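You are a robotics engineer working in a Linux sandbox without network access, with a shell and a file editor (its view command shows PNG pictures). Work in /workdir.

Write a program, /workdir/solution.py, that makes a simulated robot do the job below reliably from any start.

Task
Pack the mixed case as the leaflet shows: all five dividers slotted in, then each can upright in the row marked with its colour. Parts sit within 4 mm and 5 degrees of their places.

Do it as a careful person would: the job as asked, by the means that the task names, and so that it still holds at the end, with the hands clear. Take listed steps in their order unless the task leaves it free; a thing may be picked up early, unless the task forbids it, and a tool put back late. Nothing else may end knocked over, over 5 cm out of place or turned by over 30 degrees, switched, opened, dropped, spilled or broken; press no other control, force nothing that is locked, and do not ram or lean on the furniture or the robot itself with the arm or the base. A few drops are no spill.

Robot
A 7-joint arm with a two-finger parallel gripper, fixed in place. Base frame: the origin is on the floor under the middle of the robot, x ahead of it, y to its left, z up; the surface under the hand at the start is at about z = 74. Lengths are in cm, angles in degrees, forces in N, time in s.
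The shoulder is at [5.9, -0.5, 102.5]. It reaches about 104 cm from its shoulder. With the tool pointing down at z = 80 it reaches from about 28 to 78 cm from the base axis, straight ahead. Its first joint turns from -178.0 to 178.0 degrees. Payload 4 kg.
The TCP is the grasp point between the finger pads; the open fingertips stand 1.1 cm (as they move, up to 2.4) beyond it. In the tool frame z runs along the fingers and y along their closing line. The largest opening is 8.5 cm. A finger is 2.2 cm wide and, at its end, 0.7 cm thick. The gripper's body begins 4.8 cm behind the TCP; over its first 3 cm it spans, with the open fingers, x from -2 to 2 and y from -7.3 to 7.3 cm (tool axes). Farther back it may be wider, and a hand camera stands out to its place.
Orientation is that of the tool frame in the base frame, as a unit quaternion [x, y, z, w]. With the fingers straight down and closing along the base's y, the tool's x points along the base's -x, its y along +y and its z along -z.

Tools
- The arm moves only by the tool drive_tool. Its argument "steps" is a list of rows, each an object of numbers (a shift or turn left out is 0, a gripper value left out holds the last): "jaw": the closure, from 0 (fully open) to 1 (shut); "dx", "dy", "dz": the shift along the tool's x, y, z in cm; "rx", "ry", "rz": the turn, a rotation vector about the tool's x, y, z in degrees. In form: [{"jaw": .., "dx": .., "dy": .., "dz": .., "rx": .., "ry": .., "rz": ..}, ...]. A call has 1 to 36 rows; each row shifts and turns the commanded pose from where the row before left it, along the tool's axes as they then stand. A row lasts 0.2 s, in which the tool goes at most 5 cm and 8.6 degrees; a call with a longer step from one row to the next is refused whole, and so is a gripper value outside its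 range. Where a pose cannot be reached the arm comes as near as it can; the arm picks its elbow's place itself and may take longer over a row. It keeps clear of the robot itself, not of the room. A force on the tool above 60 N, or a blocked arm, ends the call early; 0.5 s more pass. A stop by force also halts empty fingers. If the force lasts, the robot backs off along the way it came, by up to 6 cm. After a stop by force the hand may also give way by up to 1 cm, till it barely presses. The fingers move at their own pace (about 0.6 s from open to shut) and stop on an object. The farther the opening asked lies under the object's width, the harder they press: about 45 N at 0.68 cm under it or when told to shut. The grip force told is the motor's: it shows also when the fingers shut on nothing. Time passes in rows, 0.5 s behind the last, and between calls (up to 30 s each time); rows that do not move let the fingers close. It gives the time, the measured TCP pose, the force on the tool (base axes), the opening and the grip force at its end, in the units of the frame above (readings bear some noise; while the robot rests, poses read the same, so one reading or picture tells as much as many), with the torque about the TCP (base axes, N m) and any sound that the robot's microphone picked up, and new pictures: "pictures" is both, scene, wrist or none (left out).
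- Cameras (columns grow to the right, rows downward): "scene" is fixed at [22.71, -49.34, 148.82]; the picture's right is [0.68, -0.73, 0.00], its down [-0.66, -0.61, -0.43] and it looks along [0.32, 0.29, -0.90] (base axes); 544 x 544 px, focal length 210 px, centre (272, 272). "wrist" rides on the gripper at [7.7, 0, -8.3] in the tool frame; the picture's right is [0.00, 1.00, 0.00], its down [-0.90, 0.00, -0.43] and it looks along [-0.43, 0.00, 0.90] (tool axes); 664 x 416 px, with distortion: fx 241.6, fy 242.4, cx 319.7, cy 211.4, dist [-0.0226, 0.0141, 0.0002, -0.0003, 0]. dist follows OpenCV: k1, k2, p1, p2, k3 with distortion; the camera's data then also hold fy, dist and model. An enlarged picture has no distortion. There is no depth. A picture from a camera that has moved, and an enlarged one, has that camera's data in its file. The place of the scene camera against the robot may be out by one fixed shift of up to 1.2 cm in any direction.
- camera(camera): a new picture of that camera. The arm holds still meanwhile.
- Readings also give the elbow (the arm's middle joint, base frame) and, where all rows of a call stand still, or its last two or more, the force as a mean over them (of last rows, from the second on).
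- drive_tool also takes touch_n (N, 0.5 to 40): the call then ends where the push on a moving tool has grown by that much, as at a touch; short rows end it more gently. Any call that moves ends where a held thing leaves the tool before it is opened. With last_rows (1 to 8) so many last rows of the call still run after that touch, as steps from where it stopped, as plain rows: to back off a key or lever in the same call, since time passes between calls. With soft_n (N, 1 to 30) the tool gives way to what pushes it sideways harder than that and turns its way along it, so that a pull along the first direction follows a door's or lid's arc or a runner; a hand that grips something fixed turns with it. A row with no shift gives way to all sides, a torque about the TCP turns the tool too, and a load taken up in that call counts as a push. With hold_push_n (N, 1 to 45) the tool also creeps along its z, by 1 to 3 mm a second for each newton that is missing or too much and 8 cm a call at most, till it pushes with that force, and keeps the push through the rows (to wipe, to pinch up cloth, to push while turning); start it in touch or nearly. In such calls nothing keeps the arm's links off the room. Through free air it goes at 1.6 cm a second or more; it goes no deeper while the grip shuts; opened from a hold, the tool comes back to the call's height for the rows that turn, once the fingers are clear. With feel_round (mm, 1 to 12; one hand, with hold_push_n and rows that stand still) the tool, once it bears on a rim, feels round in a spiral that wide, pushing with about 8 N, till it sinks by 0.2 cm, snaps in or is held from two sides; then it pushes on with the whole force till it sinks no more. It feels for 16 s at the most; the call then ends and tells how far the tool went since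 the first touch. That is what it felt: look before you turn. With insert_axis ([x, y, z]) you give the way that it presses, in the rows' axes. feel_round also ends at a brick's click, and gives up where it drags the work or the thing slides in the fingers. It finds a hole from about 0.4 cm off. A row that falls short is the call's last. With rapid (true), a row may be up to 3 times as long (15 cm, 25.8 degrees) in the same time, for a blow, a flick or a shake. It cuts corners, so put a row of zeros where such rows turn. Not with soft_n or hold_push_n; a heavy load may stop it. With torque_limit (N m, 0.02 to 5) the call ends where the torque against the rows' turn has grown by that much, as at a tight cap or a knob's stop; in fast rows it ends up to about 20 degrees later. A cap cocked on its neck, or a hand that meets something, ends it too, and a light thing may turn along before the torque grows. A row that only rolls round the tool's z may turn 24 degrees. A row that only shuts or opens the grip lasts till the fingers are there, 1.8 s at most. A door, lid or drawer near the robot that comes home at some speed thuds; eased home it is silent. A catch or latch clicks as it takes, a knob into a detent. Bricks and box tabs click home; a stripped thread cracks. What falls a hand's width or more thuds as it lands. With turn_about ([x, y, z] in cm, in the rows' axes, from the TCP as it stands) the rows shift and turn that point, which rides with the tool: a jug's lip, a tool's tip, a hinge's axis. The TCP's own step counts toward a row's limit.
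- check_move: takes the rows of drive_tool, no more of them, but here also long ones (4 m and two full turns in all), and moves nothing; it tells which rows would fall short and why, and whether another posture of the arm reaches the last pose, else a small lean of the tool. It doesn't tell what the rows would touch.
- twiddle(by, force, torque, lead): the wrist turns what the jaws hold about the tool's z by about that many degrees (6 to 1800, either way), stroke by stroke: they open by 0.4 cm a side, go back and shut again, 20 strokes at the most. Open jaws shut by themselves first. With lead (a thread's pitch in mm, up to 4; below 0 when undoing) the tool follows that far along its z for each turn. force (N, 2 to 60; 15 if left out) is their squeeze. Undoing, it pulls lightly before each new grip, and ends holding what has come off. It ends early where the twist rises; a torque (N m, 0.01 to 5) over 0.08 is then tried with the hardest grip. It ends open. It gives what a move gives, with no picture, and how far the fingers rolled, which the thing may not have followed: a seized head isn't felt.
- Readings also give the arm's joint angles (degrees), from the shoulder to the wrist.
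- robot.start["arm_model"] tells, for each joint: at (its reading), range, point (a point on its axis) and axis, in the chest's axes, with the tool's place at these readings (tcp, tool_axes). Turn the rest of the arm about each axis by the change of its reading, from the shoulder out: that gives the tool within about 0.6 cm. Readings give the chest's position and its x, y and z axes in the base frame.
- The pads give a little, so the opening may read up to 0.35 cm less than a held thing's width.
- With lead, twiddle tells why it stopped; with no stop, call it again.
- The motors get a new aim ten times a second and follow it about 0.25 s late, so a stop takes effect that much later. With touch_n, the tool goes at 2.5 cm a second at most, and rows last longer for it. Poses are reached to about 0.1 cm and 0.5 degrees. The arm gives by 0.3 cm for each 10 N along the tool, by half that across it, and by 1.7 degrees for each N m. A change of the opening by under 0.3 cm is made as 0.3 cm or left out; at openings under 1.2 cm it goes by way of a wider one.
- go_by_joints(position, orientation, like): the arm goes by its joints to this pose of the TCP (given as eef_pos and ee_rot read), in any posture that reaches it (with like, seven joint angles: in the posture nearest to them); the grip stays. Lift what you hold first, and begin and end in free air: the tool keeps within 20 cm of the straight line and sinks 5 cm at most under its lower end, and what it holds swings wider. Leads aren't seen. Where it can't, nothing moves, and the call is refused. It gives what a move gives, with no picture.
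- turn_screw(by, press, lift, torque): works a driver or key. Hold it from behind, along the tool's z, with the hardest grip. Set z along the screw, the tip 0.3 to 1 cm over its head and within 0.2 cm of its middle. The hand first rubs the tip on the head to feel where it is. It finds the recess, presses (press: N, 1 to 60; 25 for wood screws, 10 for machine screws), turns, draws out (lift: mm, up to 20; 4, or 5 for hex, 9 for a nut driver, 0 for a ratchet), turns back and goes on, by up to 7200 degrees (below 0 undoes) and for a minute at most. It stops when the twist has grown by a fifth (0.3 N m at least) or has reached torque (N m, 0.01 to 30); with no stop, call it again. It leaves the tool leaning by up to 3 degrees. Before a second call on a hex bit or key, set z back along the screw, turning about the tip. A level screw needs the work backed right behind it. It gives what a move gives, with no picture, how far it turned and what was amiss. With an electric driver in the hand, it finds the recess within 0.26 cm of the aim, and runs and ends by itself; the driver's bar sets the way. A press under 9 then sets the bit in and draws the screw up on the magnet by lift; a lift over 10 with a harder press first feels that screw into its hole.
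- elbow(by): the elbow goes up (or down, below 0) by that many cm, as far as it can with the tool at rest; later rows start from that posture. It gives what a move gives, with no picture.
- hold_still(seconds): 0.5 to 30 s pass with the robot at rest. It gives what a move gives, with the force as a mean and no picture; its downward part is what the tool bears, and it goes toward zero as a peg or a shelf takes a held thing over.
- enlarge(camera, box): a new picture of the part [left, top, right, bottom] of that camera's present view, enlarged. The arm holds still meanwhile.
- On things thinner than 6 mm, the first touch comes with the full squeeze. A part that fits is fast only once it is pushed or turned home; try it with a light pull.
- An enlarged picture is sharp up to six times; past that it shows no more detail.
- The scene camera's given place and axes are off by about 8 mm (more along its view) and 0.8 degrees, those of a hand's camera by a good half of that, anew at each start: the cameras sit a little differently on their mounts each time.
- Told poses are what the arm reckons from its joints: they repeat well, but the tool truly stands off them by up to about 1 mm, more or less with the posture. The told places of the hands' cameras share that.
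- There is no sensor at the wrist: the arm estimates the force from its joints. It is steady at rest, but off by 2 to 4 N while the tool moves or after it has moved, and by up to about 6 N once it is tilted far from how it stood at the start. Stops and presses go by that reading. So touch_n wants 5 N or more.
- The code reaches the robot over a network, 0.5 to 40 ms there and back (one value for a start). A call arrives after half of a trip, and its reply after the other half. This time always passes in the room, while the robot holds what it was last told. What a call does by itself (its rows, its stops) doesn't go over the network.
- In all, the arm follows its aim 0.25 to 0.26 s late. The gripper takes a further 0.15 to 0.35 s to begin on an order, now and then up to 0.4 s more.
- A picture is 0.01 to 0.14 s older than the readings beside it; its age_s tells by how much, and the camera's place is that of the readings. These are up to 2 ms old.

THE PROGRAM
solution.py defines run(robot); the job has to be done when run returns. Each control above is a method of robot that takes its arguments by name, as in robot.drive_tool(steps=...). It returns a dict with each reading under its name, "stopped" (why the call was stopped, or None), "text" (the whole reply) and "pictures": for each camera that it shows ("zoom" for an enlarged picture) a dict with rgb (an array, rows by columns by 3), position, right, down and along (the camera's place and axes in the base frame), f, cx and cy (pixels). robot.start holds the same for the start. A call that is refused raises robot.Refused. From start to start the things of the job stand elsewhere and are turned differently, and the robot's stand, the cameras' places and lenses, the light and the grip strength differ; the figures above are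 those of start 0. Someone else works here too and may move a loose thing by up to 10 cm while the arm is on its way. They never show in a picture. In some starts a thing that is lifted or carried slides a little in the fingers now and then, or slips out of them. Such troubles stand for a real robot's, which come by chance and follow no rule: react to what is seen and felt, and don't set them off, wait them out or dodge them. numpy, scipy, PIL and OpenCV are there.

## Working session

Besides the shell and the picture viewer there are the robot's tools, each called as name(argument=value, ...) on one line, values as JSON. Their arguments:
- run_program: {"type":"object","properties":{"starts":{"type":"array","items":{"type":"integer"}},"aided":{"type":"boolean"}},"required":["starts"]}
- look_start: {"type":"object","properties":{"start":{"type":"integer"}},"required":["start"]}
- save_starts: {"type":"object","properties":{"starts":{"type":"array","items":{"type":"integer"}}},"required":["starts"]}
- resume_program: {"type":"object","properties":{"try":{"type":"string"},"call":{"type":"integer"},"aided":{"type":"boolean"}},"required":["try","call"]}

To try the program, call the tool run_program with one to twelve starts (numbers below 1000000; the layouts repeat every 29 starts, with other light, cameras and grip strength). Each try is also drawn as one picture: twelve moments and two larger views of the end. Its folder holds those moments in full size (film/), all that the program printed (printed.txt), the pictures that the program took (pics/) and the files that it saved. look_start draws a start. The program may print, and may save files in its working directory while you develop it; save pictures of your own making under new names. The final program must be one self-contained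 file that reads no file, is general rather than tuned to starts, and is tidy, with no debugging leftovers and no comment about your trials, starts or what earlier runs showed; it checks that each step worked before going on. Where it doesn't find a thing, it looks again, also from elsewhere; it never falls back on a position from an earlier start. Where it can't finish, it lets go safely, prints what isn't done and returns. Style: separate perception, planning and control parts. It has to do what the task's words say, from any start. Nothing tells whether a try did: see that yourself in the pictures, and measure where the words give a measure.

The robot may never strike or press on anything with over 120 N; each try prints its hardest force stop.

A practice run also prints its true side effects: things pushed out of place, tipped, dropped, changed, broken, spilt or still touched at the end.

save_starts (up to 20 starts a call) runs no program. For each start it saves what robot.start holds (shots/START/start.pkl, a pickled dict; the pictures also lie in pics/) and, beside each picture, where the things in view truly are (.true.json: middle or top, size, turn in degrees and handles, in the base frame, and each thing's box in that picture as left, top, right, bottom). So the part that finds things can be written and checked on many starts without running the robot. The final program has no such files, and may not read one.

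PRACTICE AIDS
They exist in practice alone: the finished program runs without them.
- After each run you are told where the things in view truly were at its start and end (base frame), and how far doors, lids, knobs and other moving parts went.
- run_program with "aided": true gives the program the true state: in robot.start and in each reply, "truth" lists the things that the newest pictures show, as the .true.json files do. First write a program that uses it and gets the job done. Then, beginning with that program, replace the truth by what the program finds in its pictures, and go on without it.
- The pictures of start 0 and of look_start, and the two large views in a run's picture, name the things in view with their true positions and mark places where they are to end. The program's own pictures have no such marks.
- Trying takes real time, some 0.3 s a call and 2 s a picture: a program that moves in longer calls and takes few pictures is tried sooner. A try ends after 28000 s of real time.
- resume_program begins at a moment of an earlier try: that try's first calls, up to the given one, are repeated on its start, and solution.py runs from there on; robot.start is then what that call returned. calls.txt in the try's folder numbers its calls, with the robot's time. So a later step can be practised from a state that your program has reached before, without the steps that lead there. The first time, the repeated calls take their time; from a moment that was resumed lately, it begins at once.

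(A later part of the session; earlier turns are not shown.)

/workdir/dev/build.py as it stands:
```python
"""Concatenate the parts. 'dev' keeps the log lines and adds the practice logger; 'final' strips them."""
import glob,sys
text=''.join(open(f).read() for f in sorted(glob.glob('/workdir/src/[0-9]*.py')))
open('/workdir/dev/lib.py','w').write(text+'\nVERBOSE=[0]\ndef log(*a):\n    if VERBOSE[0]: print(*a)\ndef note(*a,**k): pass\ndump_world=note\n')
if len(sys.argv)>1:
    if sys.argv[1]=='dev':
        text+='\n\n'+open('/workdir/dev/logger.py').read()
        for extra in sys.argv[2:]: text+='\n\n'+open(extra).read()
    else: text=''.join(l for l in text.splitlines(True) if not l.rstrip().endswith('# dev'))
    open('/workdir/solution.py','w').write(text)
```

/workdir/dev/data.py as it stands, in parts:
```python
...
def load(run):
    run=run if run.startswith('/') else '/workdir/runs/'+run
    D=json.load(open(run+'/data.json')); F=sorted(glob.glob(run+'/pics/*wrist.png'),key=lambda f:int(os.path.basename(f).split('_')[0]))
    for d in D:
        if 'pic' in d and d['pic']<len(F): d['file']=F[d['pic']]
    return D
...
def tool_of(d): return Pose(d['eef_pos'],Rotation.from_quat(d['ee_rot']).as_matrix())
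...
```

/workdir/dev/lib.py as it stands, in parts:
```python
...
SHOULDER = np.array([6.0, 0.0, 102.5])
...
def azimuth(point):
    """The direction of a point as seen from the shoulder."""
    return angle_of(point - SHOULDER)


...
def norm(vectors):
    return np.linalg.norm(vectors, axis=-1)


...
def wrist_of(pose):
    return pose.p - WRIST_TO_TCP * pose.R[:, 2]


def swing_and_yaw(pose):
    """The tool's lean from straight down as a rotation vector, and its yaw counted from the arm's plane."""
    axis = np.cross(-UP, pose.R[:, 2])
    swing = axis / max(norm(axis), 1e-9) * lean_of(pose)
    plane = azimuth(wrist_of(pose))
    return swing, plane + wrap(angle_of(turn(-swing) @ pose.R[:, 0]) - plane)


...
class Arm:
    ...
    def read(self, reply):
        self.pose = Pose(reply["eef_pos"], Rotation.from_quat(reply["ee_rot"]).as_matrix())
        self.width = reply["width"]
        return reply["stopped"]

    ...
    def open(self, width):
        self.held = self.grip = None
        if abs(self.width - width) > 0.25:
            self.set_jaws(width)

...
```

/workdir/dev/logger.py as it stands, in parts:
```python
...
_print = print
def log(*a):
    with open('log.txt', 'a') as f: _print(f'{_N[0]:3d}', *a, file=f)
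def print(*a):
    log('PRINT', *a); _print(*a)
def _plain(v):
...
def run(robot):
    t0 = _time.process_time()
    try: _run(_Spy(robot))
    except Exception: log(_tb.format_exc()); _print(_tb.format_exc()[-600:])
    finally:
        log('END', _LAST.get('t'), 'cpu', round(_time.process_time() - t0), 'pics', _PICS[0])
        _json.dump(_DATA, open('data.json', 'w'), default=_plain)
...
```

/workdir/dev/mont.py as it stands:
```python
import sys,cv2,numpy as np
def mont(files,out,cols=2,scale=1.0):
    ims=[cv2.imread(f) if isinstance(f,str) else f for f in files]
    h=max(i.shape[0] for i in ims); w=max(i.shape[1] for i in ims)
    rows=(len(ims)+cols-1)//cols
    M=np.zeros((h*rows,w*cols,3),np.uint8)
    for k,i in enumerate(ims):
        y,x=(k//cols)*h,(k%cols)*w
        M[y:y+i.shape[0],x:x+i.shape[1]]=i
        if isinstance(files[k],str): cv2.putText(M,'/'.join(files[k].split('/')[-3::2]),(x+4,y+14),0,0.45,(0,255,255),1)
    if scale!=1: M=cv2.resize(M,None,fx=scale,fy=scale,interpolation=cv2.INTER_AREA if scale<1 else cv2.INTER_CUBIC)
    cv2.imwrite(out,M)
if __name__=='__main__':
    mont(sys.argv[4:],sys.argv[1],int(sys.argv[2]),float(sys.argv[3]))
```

run_program(starts=[1,2,6,8,9,10,11,12,13,14], aided=true)

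```text
start 1: the program ran to its end; ended at 1289 s after 678 calls; force stops 0; side effects: mc red ale on the floor; picture: runs/019_start1/film.png
truly, at the start (base frame, cm): can case middle [50.1, -6.1, 77.9], turned -172.0 degrees; long divider middle [49.7, 16.2, 78.3], turned -14.0 degrees; long divider middle [48.9, 12.9, 78.3], turned -14.0 degrees; short divider middle [45.5, -22.5, 78.3], turned -1.0 degrees; short divider middle [45.4, -25.9, 78.3], turned -1.0 degrees; short divider middle [45.4, -29.3, 78.3], turned -1.0 degrees; pale ale can middle [34.2, 40.8, 81.8], turned -102.0 degrees; pale ale can middle [44.2, 42.7, 81.8], turned 125.0 degrees; pale ale can middle [58.4, 43.7, 81.8], turned 39.0 degrees; lager can middle [34.9, 30.3, 81.8], turned -117.0 degrees; lager can middle [50.3, 31.5, 81.8], turned -84.0 degrees; lager can middle [71.6, 25.6, 81.8], turned 155.0 degrees; red ale can middle [32.5, -45.0, 81.8], turned 21.0 degrees; red ale can middle [45.8, -37.0, 81.8], turned -112.0 degrees; red ale can middle [67.4, -35.8, 81.8], turned 4.0 degrees; stout can middle [34.7, -56.2, 81.8], turned 164.0 degrees
truly, at the end (base frame, cm): can case middle [50.2, -5.8, 77.9], turned -172.0 degrees; long divider middle [49.7, -2.2, 77.9], turned 8.0 degrees; long divider middle [50.6, -9.4, 77.9], turned 8.0 degrees; short divider middle [50.2, -5.7, 77.9], turned -82.0 degrees; short divider middle [43.0, -6.7, 77.9], turned -82.0 degrees; pale ale can middle [60.0, 2.7, 82.2], turned -154.0 degrees; pale ale can middle [61.0, -4.3, 82.2], turned 42.0 degrees; pale ale can middle [61.9, -11.5, 82.2], turned 2.0 degrees; lager can middle [52.7, 1.9, 82.2], turned -124.0 degrees; lager can middle [53.8, -5.3, 82.2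], turned -109.0 degrees; lager can middle [54.8, -12.5, 82.2], turned 148.0 degrees; red ale can middle [-29.8, -43.4, 3.3], turned -70.0 degrees; red ale can middle [46.5, -6.4, 82.2], turned -118.0 degrees; red ale can middle [47.6, -13.5, 82.2], turned 27.0 degrees; stout can middle [40.3, -14.5, 82.2], turned 157.0 degrees; stout can middle [39.5, -7.1, 82.2], turned -147.0 degrees
Looking again: the blue can slipped out of the fingers.
Looking again: the blue can is not where it was seen.
Looking again: the blue can slipped out of the fingers.
Looking again: the red can slipped out of the fingers.
Looking again: the red can slipped out of the fingers.
Looking again: the black can slipped out of the fingers.
Looking again: the black can slipped out of the fingers.
Looking again: no part that is left can be moved.
Not packed: red can, black can.

start 2: the program ran to its end; ended at 1635 s after 873 calls; force stops 0; side effects: none; picture: runs/019_start2/film.png
truly, at the start (base frame, cm): can case middle [47.4, -12.0, 77.9], turned -91.0 degrees; long divider middle [57.0, 13.1, 78.3], turned 5.0 degrees; long divider middle [57.3, 9.7, 78.3], turned 5.0 degrees; short divider middle [45.2, -33.1, 78.3], turned -1.0 degrees; short divider middle [45.1, -36.5, 78.3], turned -1.0 degrees; short divider middle [45.1, -39.9, 78.3], turned -1.0 degrees; pale ale can middle [50.9, 35.6, 81.8], turned -105.0 degrees; pale ale can middle [38.0, 35.6, 81.8], turned 60.0 degrees; pale ale can middle [69.8, 24.2, 81.8], turned -95.0 degrees; lager can middle [38.8, 23.6, 81.8], turned -39.0 degrees; lager can middle [58.8, 21.3, 81.8], turned -113.0 degrees; lager can middle [65.5, -12.3, 81.8], turned 155.0 degrees; red ale can middle [39.0, -49.0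, 81.8], turned -70.0 degrees; red ale can middle [49.1, -47.4, 81.8], turned -108.0 degrees; red ale can middle [70.0, -24.2, 81.8], turned 151.0 degrees; stout can middle [38.6, -62.8, 81.8], turned 161.0 degrees
truly, at the end (base frame, cm): can case middle [45.7, -12.9, 77.9], turned -88.0 degrees; long divider middle [42.1, -13.1, 77.9], turned 92.0 degrees; long divider middle [49.3, -12.8, 77.9], turned 92.0 degrees; short divider middle [45.7, -12.9, 77.9], turned 2.0 degrees; short divider middle [46.0, -20.0, 77.9], turned 2.0 degrees; short divider middle [45.4, -5.7, 77.9], turned 2.0 degrees; pale ale can middle [40.7, 6.4, 77.3], turned -71.0 degrees; pale ale can middle [52.4, -1.9, 82.2], turned 20.0 degrees; pale ale can middle [45.3, -2.1, 82.2], turned -123.0 degrees; lager can middle [38.3, -9.4, 82.2], turned -37.0 degrees; lager can middle [45.5, -9.5, 82.2], turned -139.0 degrees; lager can middle [52.7, -8.9, 82.2], turned 158.0 degrees; red ale can middle [45.7, -16.5, 82.2], turned -83.0 degrees; red ale can middle [79.7, -40.0, 77.3], turned 7.0 degrees; red ale can middle [53.0, -16.3, 82.2], turned 156.0 degrees; stout can middle [38.6, -62.8, 81.8], turned 161.0 degrees
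Looking again: the arm did not arrive (out of reach).
Looking again: the orange can slipped out of the fingers.
Looking again: the orange can is not where it was seen.
Looking again: the orange can slipped out of the fingers.
Looking again: the arm did not arrive (out of reach).
Looking again: the orange can slipped out of the fingers.
Looking again: the orange can slipped out of the fingers.
Looking again: the arm did not arrive (out of reach).
Looking again: the orange can slipped out of the fingers.
Looking again: the red can slipped out of the fingers.
Looking again: the arm did not arrive (out of reach).
Looking again: the red can slipped out of the fingers.
Looking again: the red can slipped out of the fingers.
Looking again: the black can slipped out of the fingers.
se
    return self.views_from(poses)
           ~~~~~~~~~~~~~~~^^^^^^^
  File "solution.py", line 1642, in views_from
    views.append(arm.look())
                 ~~~~~~~~^^
  File "solution.py", line 1534, in look
    picture = self.robot.camera(camera="wrist")["pictures"]["wrist"]
              ~~~~~~~~~~~~~~~~~^^^^^^^^^^^^^^^^
  File "solution.py", line 2117, in call
    if _N[0] > CAP[0] or _time.time() - _T0 > CAP[1]: raise SystemError('practice cap reached')
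                                                      ^^^^^^^^^^^^^^^^^^^^^^^^^^^^^^^^^^^^^^^^^
SystemError: practice cap reached

start 6: the program ran to its end; ended at 392 s after 186 calls; force stops 0; side effects: none; picture: runs/019_start6/film.png
truly, at the start (base frame, cm): can case middle [41.8, -2.3, 77.9], turned -92.0 degrees; long divider middle [46.2, 20.9, 78.3], turned 1.0 degrees; long divider middle [46.3, 17.5, 78.3], turned 1.0 degrees; short divider middle [49.8, -25.0, 78.3], turned -2.0 degrees; short divider middle [49.7, -28.4, 78.3], turned -2.0 degrees; short divider middle [49.6, -31.8, 78.3], turned -2.0 degrees; pale ale can middle [35.2, 52.3, 81.8], turned 58.0 degrees; pale ale can middle [36.6, 40.5, 81.8], turned 89.0 degrees; pale ale can middle [58.9, 41.3, 81.8], turned 43.0 degrees; lager can middle [38.2, 29.5, 81.8], turned -107.0 degrees; lager can middle [54.1, 31.2, 81.8], turned -83.0 degrees; lager can middle [62.4, 4.3, 81.8], turned 94.0 degrees; red ale can middle [37.3, -43.1, 81.8], turned -80.0 degrees; red ale can middle [60.1, -47.4, 81.8], turned 70.0 degrees; red ale can middle [68.1, -29.9, 81.8], turned -151.0 degrees; stout can middle [37.4, -57.0, 81.8], turned 12.0 degrees
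truly, at the end (base frame, cm): can case middle [41.7, -2.7, 77.9], turned -92.0 degrees; long divider middle [38.1, -2.6, 77.9], turned 88.0 degrees; long divider middle [45.3, -2.9, 77.9], turned 88.0 degrees; short divider middle [41.7, -2.8, 77.9], turned -2.0 degrees; short divider middle [41.5, -9.9, 77.9], turned -2.0 degrees; short divider middle [41.9, 4.4, 77.9], turned -2.0 degrees; pale ale can middle [35.2, 52.3, 81.8], turned 58.0 degrees; pale ale can middle [36.6, 40.5, 81.8], turned 89.0 degrees; pale ale can middle [58.9, 41.3, 81.8], turned 43.0 degrees; lager can middle [38.2, 29.5, 81.8], turned -107.0 degrees; lager can middle [54.1, 31.2, 81.8], turned -83.0 degrees; lager can middle [62.4, 4.3, 81.8], turned 94.0 degrees; red ale can middle [60.1, -47.4, 81.8], turned 70.0 degrees; red ale can middle [68.1, -29.9, 81.8], turned -151.0 degrees; stout can middle [62.5, -15.9, 81.8], turned 72.0 degrees; stout can middle [50.2, -46.7, 81.8], turned -71.0 degrees
Looking again: the short divider slipped out of the fingers.
^^^^^^^^^^^^^^^^^^^^^^^^^^^^^^^^^^^^^^^^^^^^^^^^^^^^^^^
  File "solution.py", line 1542, in drive
    stopped = self.read(self.robot.drive_tool(steps=rows, **options))
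                        ~~~~~~~~~~~~~~~~~~~~~^^^^^^^^^^^^^^^^^^^^^^^
  File "solution.py", line 2118, in call
    for h in HOOKS: k = h(s, name, k) or k
                        ~^^^^^^^^^^^^
  File "solution.py", line 2151, in _drop
    if _S['mode'] == 'div' and 'read_labels' in F: raise SystemError('dividers done')
                                                   ^^^^^^^^^^^^^^^^^^^^^^^^^^^^^^^^^^
SystemError: dividers done

start 8: the program ran to its end; ended at 1589 s after 928 calls; force stops 0; side effects: none; picture: runs/019_start8/film.png
truly, at the start (base frame, cm): can case middle [48.4, -2.1, 77.9], turned -83.0 degrees; long divider middle [50.5, 21.9, 78.3], turned 0.0 degrees; long divider middle [50.5, 18.5, 78.3], turned 0.0 degrees; short divider middle [51.0, -23.8, 78.3], turned -11.0 degrees; short divider middle [50.4, -27.1, 78.3], turned -11.0 degrees; short divider middle [49.8, -30.4, 78.3], turned -11.0 degrees; pale ale can middle [39.7, 40.2, 81.8], turned 77.0 degrees; pale ale can middle [50.0, 40.5, 81.8], turned -45.0 degrees; pale ale can middle [62.0, 36.4, 81.8], turned -155.0 degrees; lager can middle [50.4, 53.5, 81.8], turned -120.0 degrees; lager can middle [41.3, 29.6, 81.8], turned -101.0 degrees; lager can middle [67.7, 5.0, 81.8], turned 4.0 degrees; red ale can middle [39.7, -39.7, 81.8], turned -74.0 degrees; red ale can middle [51.5, -42.1, 81.8], turned -120.0 degrees; red ale can middle [66.2, -35.4, 81.8], turned -174.0 degrees; stout can middle [38.6, -59.1, 81.8], turned -174.0 degrees
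truly, at the end (base frame, cm): can case middle [48.4, -2.1, 77.9], turned -83.0 degrees; long divider middle [49.7, 22.0, 78.3], turned -1.0 degrees; long divider middle [51.9, -1.6, 77.9], turned -83.0 degrees; short divider middle [51.0, -23.8, 78.3], turned -11.0 degrees; short divider middle [50.4, -27.1, 78.3], turned -11.0 degrees; short divider middle [49.8, -30.4, 78.3], turned -11.0 degrees; pale ale can middle [39.7, 40.2, 81.8], turned 77.0 degrees; pale ale can middle [50.0, 40.5, 81.8], turned -45.0 degrees; pale ale can middle [62.0, 36.4, 81.8], turned -155.0 degrees; lager can middle [50.4, 53.5, 81.8], turned -120.0 degrees; lager can middle [41.3, 29.6, 81.8], turned -101.0 degrees; lager can middle [67.7, 5.0, 81.8], turned 4.0 degrees; red ale can middle [39.7, -39.7, 81.8], turned -74.0 degrees; red ale can middle [51.5, -42.1, 81.8], turned -120.0 degrees; red ale can middle [66.2, -35.4, 81.8], turned -174.0 degrees; stout can middle [38.6, -59.1, 81.8], turned -174.0 degrees
Looking again: the long divider slipped out of the fingers.
Looking again: the arm did not arrive (out of reach).
Looking again: the arm did not arrive (out of reach).
Looking again: the arm did not arrive (out of reach).
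Looking again: the arm did not arrive (out of reach).
Looking again: the arm did not arrive (out of reach).
Looking again: the arm did not arrive (out of reach).
Looking again: the arm did not arrive (out of reach).
Looking again: the arm did not arrive (out of reach).
Looking again: the arm did not arrive (out of reach).
Looking again: the arm did not arrive (out of reach).
Looking again: the arm did not arrive (out of reach).
Looking again: the arm did not arrive (out of reach).
Looking again: the arm did not arrive (out of reach).
Looking again: the arm did not arrive (out of reach).
^^^^^^^^^^^^^^^^^^^^^^^^^^^^^^^^^^^^^^^^^^^^^^^^^^^^^^^^^^^^^^^^^^^^^^
  File "solution.py", line 1642, in views_from
    views.append(arm.look())
                 ~~~~~~~~^^
  File "solution.py", line 1534, in look
    picture = self.robot.camera(camera="wrist")["pictures"]["wrist"]
              ~~~~~~~~~~~~~~~~~^^^^^^^^^^^^^^^^
  File "solution.py", line 2117, in call
    if _N[0] > CAP[0] or _time.time() - _T0 > CAP[1]: raise SystemError('practice cap reached')
                                                      ^^^^^^^^^^^^^^^^^^^^^^^^^^^^^^^^^^^^^^^^^
SystemError: practice cap reached

start 9: the program ran to its end; ended at 185 s after 117 calls; force stops 0; side effects: none; picture: runs/019_start9/film.png
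truly, at the start (base frame, cm): can case middle [50.6, -7.0, 77.9], turned -94.0 degrees; long divider middle [46.8, 16.6, 78.3], turned 1.0 degrees; long divider middle [46.9, 13.2, 78.3], turned 1.0 degrees; short divider middle [49.7, -29.5, 78.3], turned -15.0 degrees; short divider middle [48.8, -32.8, 78.3], turned -15.0 degrees; short divider middle [47.9, -36.1, 78.3], turned -15.0 degrees; pale ale can middle [40.5, 47.1, 81.8], turned 109.0 degrees; pale ale can middle [61.7, 39.7, 81.8], turned -62.0 degrees; pale ale can middle [49.6, 36.5, 81.8], turned 103.0 degrees; lager can middle [40.1, 27.1, 81.8], turned 12.0 degrees; lager can middle [52.7, 25.1, 81.8], turned -98.0 degrees; lager can middle [71.6, 19.4, 81.8], turned -169.0 degrees; red ale can middle [37.9, -47.1, 81.8], turned 162.0 degrees; red ale can middle [69.0, -27.5, 81.8], turned 58.0 degrees; red ale can middle [73.1, -44.7, 81.8], turned -57.0 degrees; stout can middle [34.7, -59.2, 81.8], turned -174.0 degrees
truly, at the end (base frame, cm): can case middle [50.6, -7.0, 77.9], turned -94.0 degrees; long divider middle [46.8, 16.6, 78.3], turned 1.0 degrees; long divider middle [55.7, -3.9, 78.7], turned 75.0 degrees; short divider middle [49.7, -29.5, 78.3], turned -15.0 degrees; short divider middle [48.8, -32.8, 78.3], turned -15.0 degrees; short divider middle [47.9, -36.1, 78.3], turned -15.0 degrees; pale ale can middle [40.5, 47.1, 81.8], turned 109.0 degrees; pale ale can middle [61.7, 39.7, 81.8], turned -62.0 degrees; pale ale can middle [49.6, 36.5, 81.8], turned 103.0 degrees; lager can middle [40.1, 27.1, 81.8], turned 12.0 degrees; lager can middle [52.7, 25.1, 81.8], turned -98.0 degrees; lager can middle [71.6, 19.4, 81.8], turned -169.0 degrees; red ale can middle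 [37.9, -47.1, 81.8], turned 162.0 degrees; red ale can middle [69.0, -27.5, 81.8], turned 58.0 degrees; red ale can middle [73.1, -44.7, 81.8], turned -57.0 degrees; stout can middle [34.7, -59.2, 81.8], turned -174.0 degrees
Looking again: the long divider slipped out of the fingers.
Looking again: no part that is left can be moved.
Not packed: long divider, long divider, short divider, short divider, short divider, orange can, orange can, orange can, blue can, blue can, blue can, red can, red can, red can, black can, black can, black can.

start 10: the program ran to its end; ended at 1158 s after 650 calls; force stops 0; side effects: none; picture: runs/019_start10/film.png
truly, at the start (base frame, cm): can case middle [41.0, -2.3, 77.9], turned -89.0 degrees; long divider middle [48.5, 20.7, 78.3], turned -2.0 degrees; long divider middle [48.3, 17.3, 78.3], turned -2.0 degrees; short divider middle [42.1, -22.2, 78.3], turned -4.0 degrees; short divider middle [41.9, -25.6, 78.3], turned -4.0 degrees; short divider middle [41.6, -29.0, 78.3], turned -4.0 degrees; pale ale can middle [29.6, 46.9, 81.8], turned -10.0 degrees; pale ale can middle [47.0, 41.4, 81.8], turned -35.0 degrees; pale ale can middle [70.8, 38.7, 81.8], turned -92.0 degrees; lager can middle [28.6, 31.3, 81.8], turned -48.0 degrees; lager can middle [39.7, 29.3, 81.8], turned -107.0 degrees; lager can middle [60.7, 29.1, 81.8], turned -109.0 degrees; red ale can middle [29.5, -37.0, 81.8], turned 98.0 degrees; red ale can middle [41.1, -37.6, 81.8], turned -151.0 degrees; red ale can middle [58.9, -26.6, 81.8], turned 4.0 degrees; stout can middle [30.1, -52.4, 81.8], turned -79.0 degrees
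truly, at the end (base frame, cm): can case middle [41.0, -1.9, 77.9], turned -89.0 degrees; long divider middle [37.4, -1.9, 77.9], turned -89.0 degrees; long divider middle [44.5, -1.9, 77.9], turned -89.0 degrees; short divider middle [41.0, -1.9, 77.9], turned 1.0 degrees; short divider middle [41.1, -9.1, 77.9], turned 1.0 degrees; short divider middle [40.8, 5.3, 77.9], turned -179.0 degrees; pale ale can middle [29.6, 46.9, 81.8], turned -10.0 degrees; pale ale can middle [47.0, 41.4, 81.8], turned -35.0 degrees; pale ale can middle [70.8, 38.7, 81.8], turned -92.0 degrees; lager can middle [28.6, 31.3, 81.8], turned -48.0 degrees; lager can middle [39.7, 29.3, 81.8], turned -107.0 degrees; lager can middle [60.7, 29.1, 81.8], turned -109.0 degrees; red ale can middle [29.5, -37.0, 81.8], turned 98.0 degrees; red ale can middle [41.1, -37.6, 81.8], turned -151.0 degrees; red ale can middle [58.9, -26.6, 81.8], turned 4.0 degrees; stout can middle [30.1, -52.4, 81.8], turned -79.0 degrees
Looking again: the short divider slipped out of the fingers.
Looking again: the short divider slipped out of the fingers.
Looking again: the short divider slipped out of the fingers.
Looking again: the short divider slipped out of the fingers.
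Looking again: the short divider is not where it was seen.
Looking again: the short divider is not where it was seen.
^^^^^^^^^^^^^^^^^^^^^^^^^^^^^^^^^^^^^^^^^^^^^^^^^^^^^^^
  File "solution.py", line 1542, in drive
    stopped = self.read(self.robot.drive_tool(steps=rows, **options))
                        ~~~~~~~~~~~~~~~~~~~~~^^^^^^^^^^^^^^^^^^^^^^^
  File "solution.py", line 2118, in call
    for h in HOOKS: k = h(s, name, k) or k
                        ~^^^^^^^^^^^^
  File "solution.py", line 2151, in _drop
    if _S['mode'] == 'div' and 'read_labels' in F: raise SystemError('dividers done')
                                                   ^^^^^^^^^^^^^^^^^^^^^^^^^^^^^^^^^^
SystemError: dividers done

start 11: the program ran to its end; ended at 1527 s after 847 calls; force stops 0; side effects: none; picture: runs/019_start11/film.png
truly, at the start (base frame, cm): can case middle [54.8, 0.0, 77.9], turned 0.0 degrees; long divider middle [57.4, 18.6, 78.3], turned -1.0 degrees; long divider middle [57.3, 15.2, 78.3], turned -1.0 degrees; short divider middle [51.6, -23.2, 78.3], turned -25.0 degrees; short divider middle [50.2, -26.3, 78.3], turned -25.0 degrees; short divider middle [48.8, -29.4, 78.3], turned -25.0 degrees; pale ale can middle [43.7, 44.7, 81.8], turned -87.0 degrees; pale ale can middle [54.9, 41.9, 81.8], turned -153.0 degrees; pale ale can middle [68.1, 44.0, 81.8], turned -80.0 degrees; lager can middle [39.7, 34.6, 81.8], turned -132.0 degrees; lager can middle [50.6, 30.6, 81.8], turned -110.0 degrees; lager can middle [68.7, 29.0, 81.8], turned 131.0 degrees; red ale can middle [41.2, -40.9, 81.8], turned -149.0 degrees; red ale can middle [59.0, -43.1, 81.8], turned 26.0 degrees; red ale can middle [68.4, -22.4, 81.8], turned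 -116.0 degrees; stout can middle [38.7, -52.1, 81.8], turned -103.0 degrees
truly, at the end (base frame, cm): can case middle [54.9, 0.3, 77.9], turned 0.0 degrees; long divider middle [54.9, 3.8, 77.9], turned 0.0 degrees; long divider middle [55.0, -3.3, 77.9], turned 0.0 degrees; short divider middle [54.9, 0.3, 77.9], turned -90.0 degrees; short divider middle [62.1, 0.4, 77.9], turned -90.0 degrees; pale ale can middle [44.3, 7.5, 82.2], turned -72.0 degrees; pale ale can middle [44.1, 0.2, 82.2], turned -171.0 degrees; pale ale can middle [44.1, -6.9, 82.2], turned -81.0 degrees; lager can middle [39.7, 34.6, 81.8], turned -132.0 degrees; lager can middle [41.4, 20.0, 77.3], turned -61.0 degrees; lager can middle [51.5, -7.0, 82.2], turned 127.0 degrees; red ale can middle [41.2, -40.9, 81.8], turned -149.0 degrees; red ale can middle [59.0, -43.1, 81.8], turned 26.0 degrees; red ale can middle [68.4, -22.4, 81.8], turned -116.0 degrees; stout can middle [38.7, -52.1, 81.8], turned -103.0 degrees; stout can middle [49.2, -56.0, 81.8], turned -102.0 degrees
Looking again: the orange can slipped out of the fingers.
Looking again: the blue can slipped out of the fingers.
Looking again: the blue can slipped out of the fingers.
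Looking again: the blue can slipped out of the fingers.
Looking again: the blue can slipped out of the fingers.
Looking again: row 19 steps farther than a row can; nothing moved.
Looking again: row 19 steps farther than a row can; nothing moved.
Looking again: row 19 steps farther than a row can; nothing moved.
Looking again: row 19 steps farther than a row can; nothing moved.
Looking again: row 19 steps farther than a row can; nothing moved.
Looking again: row 19 steps farther than a row can; nothing moved.
Looking again: row 19 steps farther than a row can; nothing moved.
Looking again: row 19 steps farther than a row can; nothing moved.
Looking again: row 19 steps farther than a row can; nothing moved.
Looking again: row 19 steps farther than a row can; nothing moved.
Looking again: row 19 steps farther than a row can; nothing moved.
Looking again: row 19 steps farther than a row can; nothing moved.
Looking again: row 19 steps farther than a row can; nothing moved.
Looking again: row 19 steps farther than a row can; nothing moved.
ep
    return self.views_from(poses)
           ~~~~~~~~~~~~~~~^^^^^^^
  File "solution.py", line 1642, in views_from
    views.append(arm.look())
                 ~~~~~~~~^^
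  File "solution.py", line 1534, in look
    picture = self.robot.camera(camera="wrist")["pictures"]["wrist"]
              ~~~~~~~~~~~~~~~~~^^^^^^^^^^^^^^^^
  File "solution.py", line 2117, in call
    if _N[0] > CAP[0] or _time.time() - _T0 > CAP[1]: raise SystemError('practice cap reached')
                                                      ^^^^^^^^^^^^^^^^^^^^^^^^^^^^^^^^^^^^^^^^^
SystemError: practice cap reached

start 12: the program ran to its end; ended at 1570 s after 848 calls; force stops 0; side effects: mc pale ale on the floor; mc pale ale was dropped, not set down; mc pale ale was dropped, not set down; mc lager was dropped, not set down; mc pale ale was dropped, not set down; picture: runs/019_start12/film.png
truly, at the start (base frame, cm): can case middle [46.0, -1.1, 77.9], turned 92.0 degrees; long divider middle [50.5, 21.9, 78.3], turned 0.0 degrees; long divider middle [50.5, 18.5, 78.3], turned 0.0 degrees; short divider middle [52.2, -22.6, 78.3], turned 2.0 degrees; short divider middle [52.4, -26.0, 78.3], turned 2.0 degrees; short divider middle [52.5, -29.4, 78.3], turned 2.0 degrees; pale ale can middle [48.8, 51.8, 81.8], turned 174.0 degrees; pale ale can middle [42.0, 42.3, 81.8], turned -16.0 degrees; pale ale can middle [61.4, 42.2, 81.8], turned 48.0 degrees; lager can middle [39.2, 31.9, 81.8], turned -122.0 degrees; lager can middle [51.8, 29.8, 81.8], turned -95.0 degrees; lager can middle [67.6, 27.5, 81.8], turned -85.0 degrees; red ale can middle [44.9, -37.3, 81.8], turned -88.0 degrees; red ale can middle [72.7, -33.7, 81.8], turned 124.0 degrees; red ale can middle [68.9, -9.5, 81.8], turned -30.0 degrees; stout can middle [38.3, -51.2, 81.8], turned 150.0 degrees
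truly, at the end (base frame, cm): can case middle [46.0, -0.9, 77.9], turned 92.0 degrees; long divider middle [42.4, -1.0, 77.9], turned -88.0 degrees; long divider middle [49.6, -0.7, 77.9], turned -88.0 degrees; short divider middle [46.0, -0.9, 77.9], turned 2.0 degrees; short divider middle [46.3, -8.0, 77.9], turned 2.0 degrees; short divider middle [45.7, 6.3, 77.9], turned 2.0 degrees; pale ale can middle [61.8, 79.1, 77.3], turned -115.0 degrees; pale ale can middle [53.6, -11.4, 82.2], turned 89.0 degrees; lager can middle [39.2, 31.9, 81.8], turned -122.0 degrees; lager can middle [51.8, 29.8, 81.8], turned -94.0 degrees; lager can middle [72.7, 18.4, 77.3], turned 3.0 degrees; red ale can middle [44.9, -37.3, 81.8], turned -88.0 degrees; red ale can middle [72.7, -33.7, 81.8], turned 124.0 degrees; red ale can middle [68.9, -9.5, 81.8], turned -30.0 degrees; stout can middle [38.3, -51.2, 81.8], turned 150.0 degrees; stout can middle [51.8, -56.0, 81.8], turned -73.0 degrees
Looking again: the orange can slipped out of the fingers.
Looking again: the orange can slipped out of the fingers.
Looking again: the orange can slipped out of the fingers.
Looking again: the orange can slipped out of the fingers.
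Looking again: the blue can slipped out of the fingers.
Looking again: the blue can slipped out of the fingers.
Looking again: the blue can slipped out of the fingers.
Looking again: the blue can slipped out of the fingers.
Looking again: the blue can slipped out of the fingers.
Looking again: the blue can slipped out of the fingers.
Looking again: the blue can slipped out of the fingers.
Looking again: the blue can is not where it was seen.
Looking again: the arm did not arrive (out of reach).
Looking again: the blue can is not where it was seen.
Looking again: the arm did not arrive (out of reach).
Looking again: the blue can is not where it was seen.
Looking again: the arm did not arrive (out of reach).
(self.world, arm.pose, above_things(self.world, pose)), 4.5):
       ~~~~~~~~~^^^^^^^^^^^^^^^^^^^^^^^^^^^^^^^^^^^^^^^^^^^^^^^^^^^^^^^^^^^^^^^^^^^^^^^^^
  File "solution.py", line 1542, in drive
    stopped = self.read(self.robot.drive_tool(steps=rows, **options))
                        ~~~~~~~~~~~~~~~~~~~~~^^^^^^^^^^^^^^^^^^^^^^^
  File "solution.py", line 2117, in call
    if _N[0] > CAP[0] or _time.time() - _T0 > CAP[1]: raise SystemError('practice cap reached')
                                                      ^^^^^^^^^^^^^^^^^^^^^^^^^^^^^^^^^^^^^^^^^
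SystemError: practice cap reached

start 13: the program ran to its end; ended at 285 s after 157 calls; force stops 0; side effects: none; picture: runs/019_start13/film.png
truly, at the start (base frame, cm): can case middle [52.9, -11.2, 77.9], turned -179.0 degrees; long divider middle [53.5, 11.7, 78.3], turned -5.0 degrees; long divider middle [53.2, 8.4, 78.3], turned -5.0 degrees; short divider middle [52.4, -32.5, 78.3], turned -2.0 degrees; short divider middle [52.3, -35.9, 78.3], turned -2.0 degrees; short divider middle [52.1, -39.3, 78.3], turned -2.0 degrees; pale ale can middle [38.8, 42.3, 81.8], turned -70.0 degrees; pale ale can middle [75.9, 22.1, 81.8], turned 95.0 degrees; pale ale can middle [59.5, 38.0, 81.8], turned 98.0 degrees; lager can middle [39.1, 19.2, 81.8], turned 102.0 degrees; lager can middle [48.2, 22.6, 81.8], turned -95.0 degrees; lager can middle [62.4, 21.6, 81.8], turned -100.0 degrees; red ale can middle [41.4, -48.2, 81.8], turned -97.0 degrees; red ale can middle [69.6, -30.4, 81.8], turned 107.0 degrees; red ale can middle [33.8, -35.9, 81.8], turned -70.0 degrees; stout can middle [42.0, -59.4, 81.8], turned 166.0 degrees
truly, at the end (base frame, cm): can case middle [52.9, -11.2, 77.9], turned -179.0 degrees; long divider middle [53.5, 11.7, 78.3], turned -5.0 degrees; long divider middle [53.2, 8.4, 78.3], turned -5.0 degrees; short divider middle [52.4, -32.5, 78.3], turned -2.0 degrees; short divider middle [52.3, -35.9, 78.3], turned -2.0 degrees; short divider middle [52.1, -39.3, 78.3], turned -2.0 degrees; pale ale can middle [38.8, 42.3, 81.8], turned -70.0 degrees; pale ale can middle [75.9, 22.1, 81.8], turned 95.0 degrees; pale ale can middle [59.5, 38.0, 81.8], turned 98.0 degrees; lager can middle [39.1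, 19.2, 81.8], turned 102.0 degrees; lager can middle [48.2, 22.6, 81.8], turned -95.0 degrees; lager can middle [62.4, 21.6, 81.8], turned -100.0 degrees; red ale can middle [41.4, -48.2, 81.8], turned -97.0 degrees; red ale can middle [33.8, -35.9, 81.8], turned -70.0 degrees; stout can middle [42.0, -59.4, 81.8], turned 166.0 degrees; stout can middle [55.5, -57.8, 81.8], turned 116.0 degrees
Looking again: no part that is left can be moved.
Looking again: the arm did not arrive (out of reach).
Not packed: long divider, long divider, short divider, short divider, short divider, orange can, orange can, orange can, blue can, blue can, blue can, red can, red can, red can, black can, black can, black can.

start 14: the program ran to its end; ended at 1522 s after 781 calls; force stops 0; side effects: none; picture: runs/019_start14/film.png
truly, at the start (base frame, cm): can case middle [39.6, -16.5, 77.9], turned -97.0 degrees; long divider middle [45.4, 8.1, 78.3], turned -3.0 degrees; long divider middle [45.2, 4.7, 78.3], turned -3.0 degrees; short divider middle [41.6, -37.0, 78.3], turned 2.0 degrees; short divider middle [41.7, -40.4, 78.3], turned 2.0 degrees; short divider middle [41.8, -43.8, 78.3], turned 2.0 degrees; pale ale can middle [28.9, 31.5, 81.8], turned 157.0 degrees; pale ale can middle [39.5, 27.2, 81.8], turned -50.0 degrees; pale ale can middle [59.2, 16.9, 81.8], turned 7.0 degrees; lager can middle [28.8, 15.3, 81.8], turned -126.0 degrees; lager can middle [40.0, 16.0, 81.8], turned -92.0 degrees; lager can middle [58.6, -12.1, 81.8], turned 109.0 degrees; red ale can middle [29.2, -52.6, 81.8], turned 156.0 degrees; red ale can middle [44.1, -54.6, 81.8], turned -120.0 degrees; red ale can middle [59.1, -23.8, 81.8], turned -49.0 degrees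; stout can middle [28.3, -75.6, 81.8], turned -99.0 degrees
truly, at the end (base frame, cm): can case middle [39.7, -17.1, 77.9], turned -97.0 degrees; long divider middle [36.1, -16.6, 77.9], turned 83.0 degrees; long divider middle [43.2, -17.5, 77.9], turned 83.0 degrees; short divider middle [39.7, -17.1, 77.9], turned -7.0 degrees; short divider middle [38.8, -24.2, 77.9], turned -7.0 degrees; short divider middle [40.6, -9.9, 77.9], turned -7.0 degrees; pale ale can middle [33.9, -5.5, 82.2], turned 150.0 degrees; pale ale can middle [41.0, -6.3, 82.2], turned -57.0 degrees; pale ale can middle [48.3, -7.3, 82.2], turned -15.0 degrees; lager can middle [30.3, -22.5, 84.6], turned -7.0 degrees; lager can middle [40.1, -13.3, 82.2], turned -97.0 degrees; lager can middle [47.2, -14.3, 82.2], turned 102.0 degrees; red ale can middle [29.2, -52.6, 81.8], turned 156.0 degrees; red ale can middle [44.1, -54.6, 81.8], turned -120.0 degrees; red ale can middle [59.1, -23.8, 81.8], turned -49.0 degrees; stout can middle [28.3, -75.6, 81.8], turned -99.0 degrees
Looking again: the short divider is not where it was seen.
Looking again: the arm did not arrive (out of reach).
Looking again: the blue can slipped out of the fingers.
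Looking again: the blue can is not where it was seen.
Looking again: the blue can is not where it was seen.
Looking again: the blue can is not where it was seen.
Looking again: the blue can is not where it was seen.
Looking again: the blue can is not where it was seen.
Looking again: the blue can is not where it was seen.
Looking again: the blue can is not where it was seen.
Looking again: the blue can is not where it was seen.
Looking again: the blue can is not where it was seen.
Looking again: the blue can is not where it was seen.
se
    return self.views_from(poses)
           ~~~~~~~~~~~~~~~^^^^^^^
  File "solution.py", line 1642, in views_from
    views.append(arm.look())
                 ~~~~~~~~^^
  File "solution.py", line 1534, in look
    picture = self.robot.camera(camera="wrist")["pictures"]["wrist"]
              ~~~~~~~~~~~~~~~~~^^^^^^^^^^^^^^^^
  File "solution.py", line 2117, in call
    if _N[0] > CAP[0] or _time.time() - _T0 > CAP[1]: raise SystemError('practice cap reached')
                                                      ^^^^^^^^^^^^^^^^^^^^^^^^^^^^^^^^^^^^^^^^^
SystemError: practice cap reached
```

```bash
cd /workdir && python3 - <<'EOF'
p='/workdir/dev/logger.py'; s=open(p).read()
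s=s.replace("log('PRINT', *a); _print(*a)","log('PRINT', *a)")
s=s.replace("except Exception: log(_tb.format_exc()); _print(_tb.format_exc()[-600:])","except SystemError as e: log('STOP', e)\n    except Exception: log(_tb.format_exc()); _print(_tb.format_exc()[-300:])")
open(p,'w').write(s)
EOF
cat > dev/lg.sh <<'EOF'
#!/bin/bash
# lg.sh RUN [from to]: the log without the routine lines
awk -v a=${2:-0} -v b=${3:-99999} '$1+0>=a && $1+0<=b' /workdir/runs/$1/log.txt | grep -v "   at \|seated?\|   case \[\|^ *File\|^    \|case in place\|   lid \|measure \[" | sed 's/array//g; s/\(\.[0-9][0-9]\)[0-9]*/\1/g; s/  */ /g' | cut -c1-${W:-210}
EOF
chmod +x dev/lg.sh; dev/lg.sh 019_start13; grep -B6 "did not arrive" runs/019_start13/log.txt | cut -c1-200
```

```text
 0 MODE can
 26 search long divider [(np.float64(0.17), ([53.56, 8.56, 78.16])), (np.float64(0.09), ([ 58.28, -45.01, 76.76]))]
 34 examine long divider 0.39 [53.33 10.06 79.09] yaw -5 tilt 99 4
 34 survey [ 52.9 -11.21] 1.01 [-0.52 -0.05 -0.42 0.15 -0.38 -0.36] [ 84.92 -12. 86.86] [0, 0, 0, 0, 0] strays [('long divider', ([53.33, 10.06, 79.09]))] missing []
 34 RIGHT long divider [53.33 10.06 79.09]
 34 FILL long divider [ 0. -3.6]
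 38 PRINT Looking again: no part that is left can be moved.
 64 search long divider [(np.float64(0.25), ([53.58, 9.99, 78.48])), (np.float64(0.22), ([53.64, 9.56, 79.04])), (np.float64(0.08), ([ 57.97, -44.86, 77.49]))]
 72 examine long divider 0.41 [53.4 9.55 78.86] yaw 175 tilt 60 4
 72 search long divider [(np.float64(0.08), ([ 58.32, -45.21, 76.47]))]
 80 examine long divider 0.09 [ 57.57 -46.22 81.21] yaw -99 tilt 101 4
 96 search long divider [(np.float64(0.07), ([ 57.9 , -44.65, 78.91]))]
104 examine long divider 0.11 [ 57.11 -45.13 80.47] yaw -106 tilt 100 4
104 survey [ 52.92 -11.25] 0.99 [-0.52 -0.05 -0.42 0.15 -0.38 -0.36] [ 84.92 -12. 86.86] [0, 0, 0, 0, 0] strays [('long divider', ([53.4 , 9.55, 78.86]))] missing ['long divider']
104 RIGHT long divider [53.4 9.55 78.86]
112 examine long divider 0.54 [53.38 9.51 78.94] yaw 174 tilt 74 4
116 rack 0.04 [0. 0. 0.] 0.0
116 pick long divider [53.38 9.51 78.94] grip [-1.7 0.1 0. ] 7.0 8.5 False 1.27 tool (([ 7.75, -46.94, 0. ]), -12.00) -> [53.68 11.83 88.95] [1. 0. 0.] (([-44.8 , 4.28, 0. ]), 84.54)
118 PRINT Looking again: the arm did not arrive (out of reach).
144 search long divider [(np.float64(0.18), ([53.78, 9.51, 79.76])), (np.float64(0.08), ([ 58.46, -45.15, 76.93]))]
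152 examine long divider 0.4 [53.38 10.15 79.13] yaw -6 tilt 94 4
152 survey [ 52.92 -11.19] 1.03 [-0.52 -0.05 -0.42 0.15 -0.38 -0.36] [ 84.92 -12. 86.86] [0, 0, 0, 0, 0] strays [('long divider', ([53.38, 10.15, 79.13]))] missing []
152 RIGHT long divider [53.38 10.15 79.13]
152 FILL long divider [ 0. -3.6]
157 PRINT Not packed: long divider, long divider, short divider, short divider, short divider, orange can, orange can, orange can, blue can, blue can, blue can, red can, red can, red can, black can, black can, 
157 END 284.6 cpu 40 pics 74
113    at [54.9   7.19 96.25] err [ 0.08 -0.02 -0.08] 0.1 w 8.5 
115    at [52.53 16.56 96.36] err [0.   0.11 0.03] 0.1 w 8.5 
116   rack 0.04 [0. 0. 0.] 0.0
116  pick long divider [53.38  9.51 78.94] grip [-1.7  0.1  0. ] 7.0 8.5 False 1.27 tool (array([  7.75, -46.94,   0.  ]), -12.006254666583917) -> [53.68 11.83 88.95] [1. 0. 0.] (array([-44.8 ,   4.28
117    at [48.56  8.36 93.25] err [0.04 0.12 8.13] 0.5 w 8.5 
118    at [48.79  8.39 92.44] err [0.27 0.15 7.32] 1.0 w 8.5 
118 PRINT Looking again: the arm did not arrive (out of reach).
```

```bash
cd /workdir && cat > dev/t17.py <<'EOF'
from data import *
import pickle
for run in sorted(glob.glob('/workdir/runs/'+sys.argv[1]+'*')):
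    D=json.load(open(run+'/data.json')); L=open(run+'/log.txt').read().splitlines()
    N=[int(l.split()[0]) for l in L if 'did not arrive' in l][:4]
    for n in N:
        d=[d for d in D if d.get('n')==n and 'call' in d][0]; l=[l for l in L if l.split() and l.split()[0]==str(n) and ' at [' in l]
        t=tool_of(d); sw,yaw=swing_and_yaw(t)
        print(run[14:],n,d['by'][1:5],l[0][7:75] if l else None,'q',np.array(d['joint angles']).round(),'swing',sw.round(),'yaw-plane',round(yaw-azimuth(wrist_of(t))),'span',norm(wrist_of(t)-SHOULDER).round(1))
EOF
python3 dev/t17.py 019; python3 - <<'EOF'
import pickle,glob
f=glob.glob('/workdir/shots/*/start.pkl')[0]; s=pickle.load(open(f,'rb')); print([j['range'] for j in s['arm_model']['joints']] if 'joints' in s['arm_model'] else s['arm_model'])
EOF
```

```text
019_start12 684 ['move', 'pick', 'shift', 'right'] at [71.1  17.2  95.68] err [ 2.54 -3.68 10.06] 73.5 w 8.52  q [  39.   69.   98.   57.   93. -101. -175.] swing [  7. -11.   0.] yaw-plane -27 span 65.2
019_start12 756 ['move', 'pick', 'shift', 'right'] at [71.1  16.69 95.7 ] err [ 2.5  -1.85 10.06] 72.5 w 8.52  q [  39.   70.  101.   58.   90. -102. -175.] swing [  8. -11.   0.] yaw-plane -27 span 64.9
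019_start12 828 ['move', 'pick', 'pack', 'fill'] at [67.94 18.85 95.14] err [ 16.09 -11.    -0.46] 94.2 w 8.52  q [  39.   70.   99.   54.   93. -108. -176.] swing [ 8. -3.  0.] yaw-plane -25 span 66.2
019_start13 118 ['move', 'pick', 'shift', 'right'] at [48.79  8.39 92.44] err [0.27 0.15 7.32] 1.0 w 8.5  q [ -18.   18.  -37.  145.  152.   31. -175.] swing [  7. -46.   0.] yaw-plane -26 span 23.9
019_start14 188 ['move', 'pick', 'pack', 'fill'] at [57.67 -8.87 99.97] err [ -1.68 -25.8    4.37] 75.7 w 8.47  q [  21.   65.  102.   61.  116. -117. -175.] swing [-1. 10.  0.] yaw-plane -37 span 64.0
019_start2 150 ['move', 'pick', 'pack', 'fill'] at [62.8  -1.44 99.29] err [ -6.85 -25.64   3.69] 72.3 w 8.53  q [  27.   69.  107.   56.  106. -118. -176.] swing [-3.  5.  0.] yaw-plane -33 span 65.5
019_start2 332 ['move', 'release', 'set_down', 'shift'] at [44.45 11.98 85.42] err [-2.35  0.01 -1.29] 0.6 w 7.6  q [175. -74. 144.  53.  13. 118. -27.] swing [ 0. 60. -0.] yaw-plane -10 span 66.3
019_start2 446 ['move', 'pick', 'pack', 'fill'] at [39.33 19.08 97.75] err [  0.23 -15.65   2.15] 96.2 w 8.53  q [175. -45.  96. 101.  54.  98. -85.] swing [-20.  -7.   0.] yaw-plane -41 span 48.2
019_start2 632 ['move', 'pick', 'pack', 'fill'] at [25.97  6.09 97.67] err [-23.    53.41   2.07] 86.0 w 8.53  q [ -20.   39. -134.  145.   46.   96.  -25.] swing [ -8. -32.   0.] yaw-plane 40 span 23.8
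019_start8 186 ['move', 'pick', 'shift', 'right'] at [41.34 17.38 97.94] err [ 1.91 -0.3   6.88] 12.1 w 8.13  q [176. -31.  96. 139.  86.  82. -60.] swing [ -7. -50.   0.] yaw-plane 11 span 28.5
019_start8 236 ['move', 'pick', 'shift', 'right'] at [43.26 20.07 97.82] err [3.73 1.51 6.48] 40.4 w 8.13  q [175. -42.  90. 125.  81.  92. -91.] swing [-11. -40.   0.] yaw-plane -29 span 36.0
019_start8 286 ['move', 'pick', 'shift', 'right'] at [41.51 18.09 97.82] err [ 1.95 -0.35  6.3 ] 12.5 w 8.13  q [175. -32.  96. 138.  86.  81. -59.] swing [ -7. -49.   0.] yaw-plane 12 span 29.1
019_start8 336 ['move', 'pick', 'shift', 'right'] at [41.58 18.06 97.73] err [ 1.98 -0.44  6.17] 12.9 w 8.13  q [175. -32.  96. 137.  86.  81. -58.] swing [ -7. -48.   0.] yaw-plane 13 span 29.3
{'at': [-37.74, 14.13, 12.24, 80.19, -2.86, 86.03, -130.19], 'range': [[-175.0, 175.0], [-126.0, 126.0], [-175.0, 175.0], [2.0, 145.0], [-175.0, 175.0], [-117.0, 117.0], [-175.0, 175.0]], 'point': [[6.0, 0.0, -12.84], [5.67, -0.42, 0.0], [9.34, -4.07, 20.4], [13.89, -6.8, 40.77], [27.79, -22.28, 39.28], [34.62, -30.34, 38.54], [34.6, -30.34, 21.8]], 'axis': [[0.0, 0.0, 1.0], [0.6121, 0.7908, 0.0], [-0.1931, 0.1494, -0.9697], [0.7607, 0.647, -0.0517], [-0.6435, 0.7622, 0.0699], [0.764, 0.6452, -0.0019], [0.0018, 0.0008, 1.0]], 'slides': [False, False, False, False, False, False, False], 'tcp': [34.58, -30.36, 7.59], 'tool_axes': [[-1.0, 0.0002, 0.0018], [0.0002, 1.0, -0.0008], [-0.0018, -0.0008, -1.0]]}
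```

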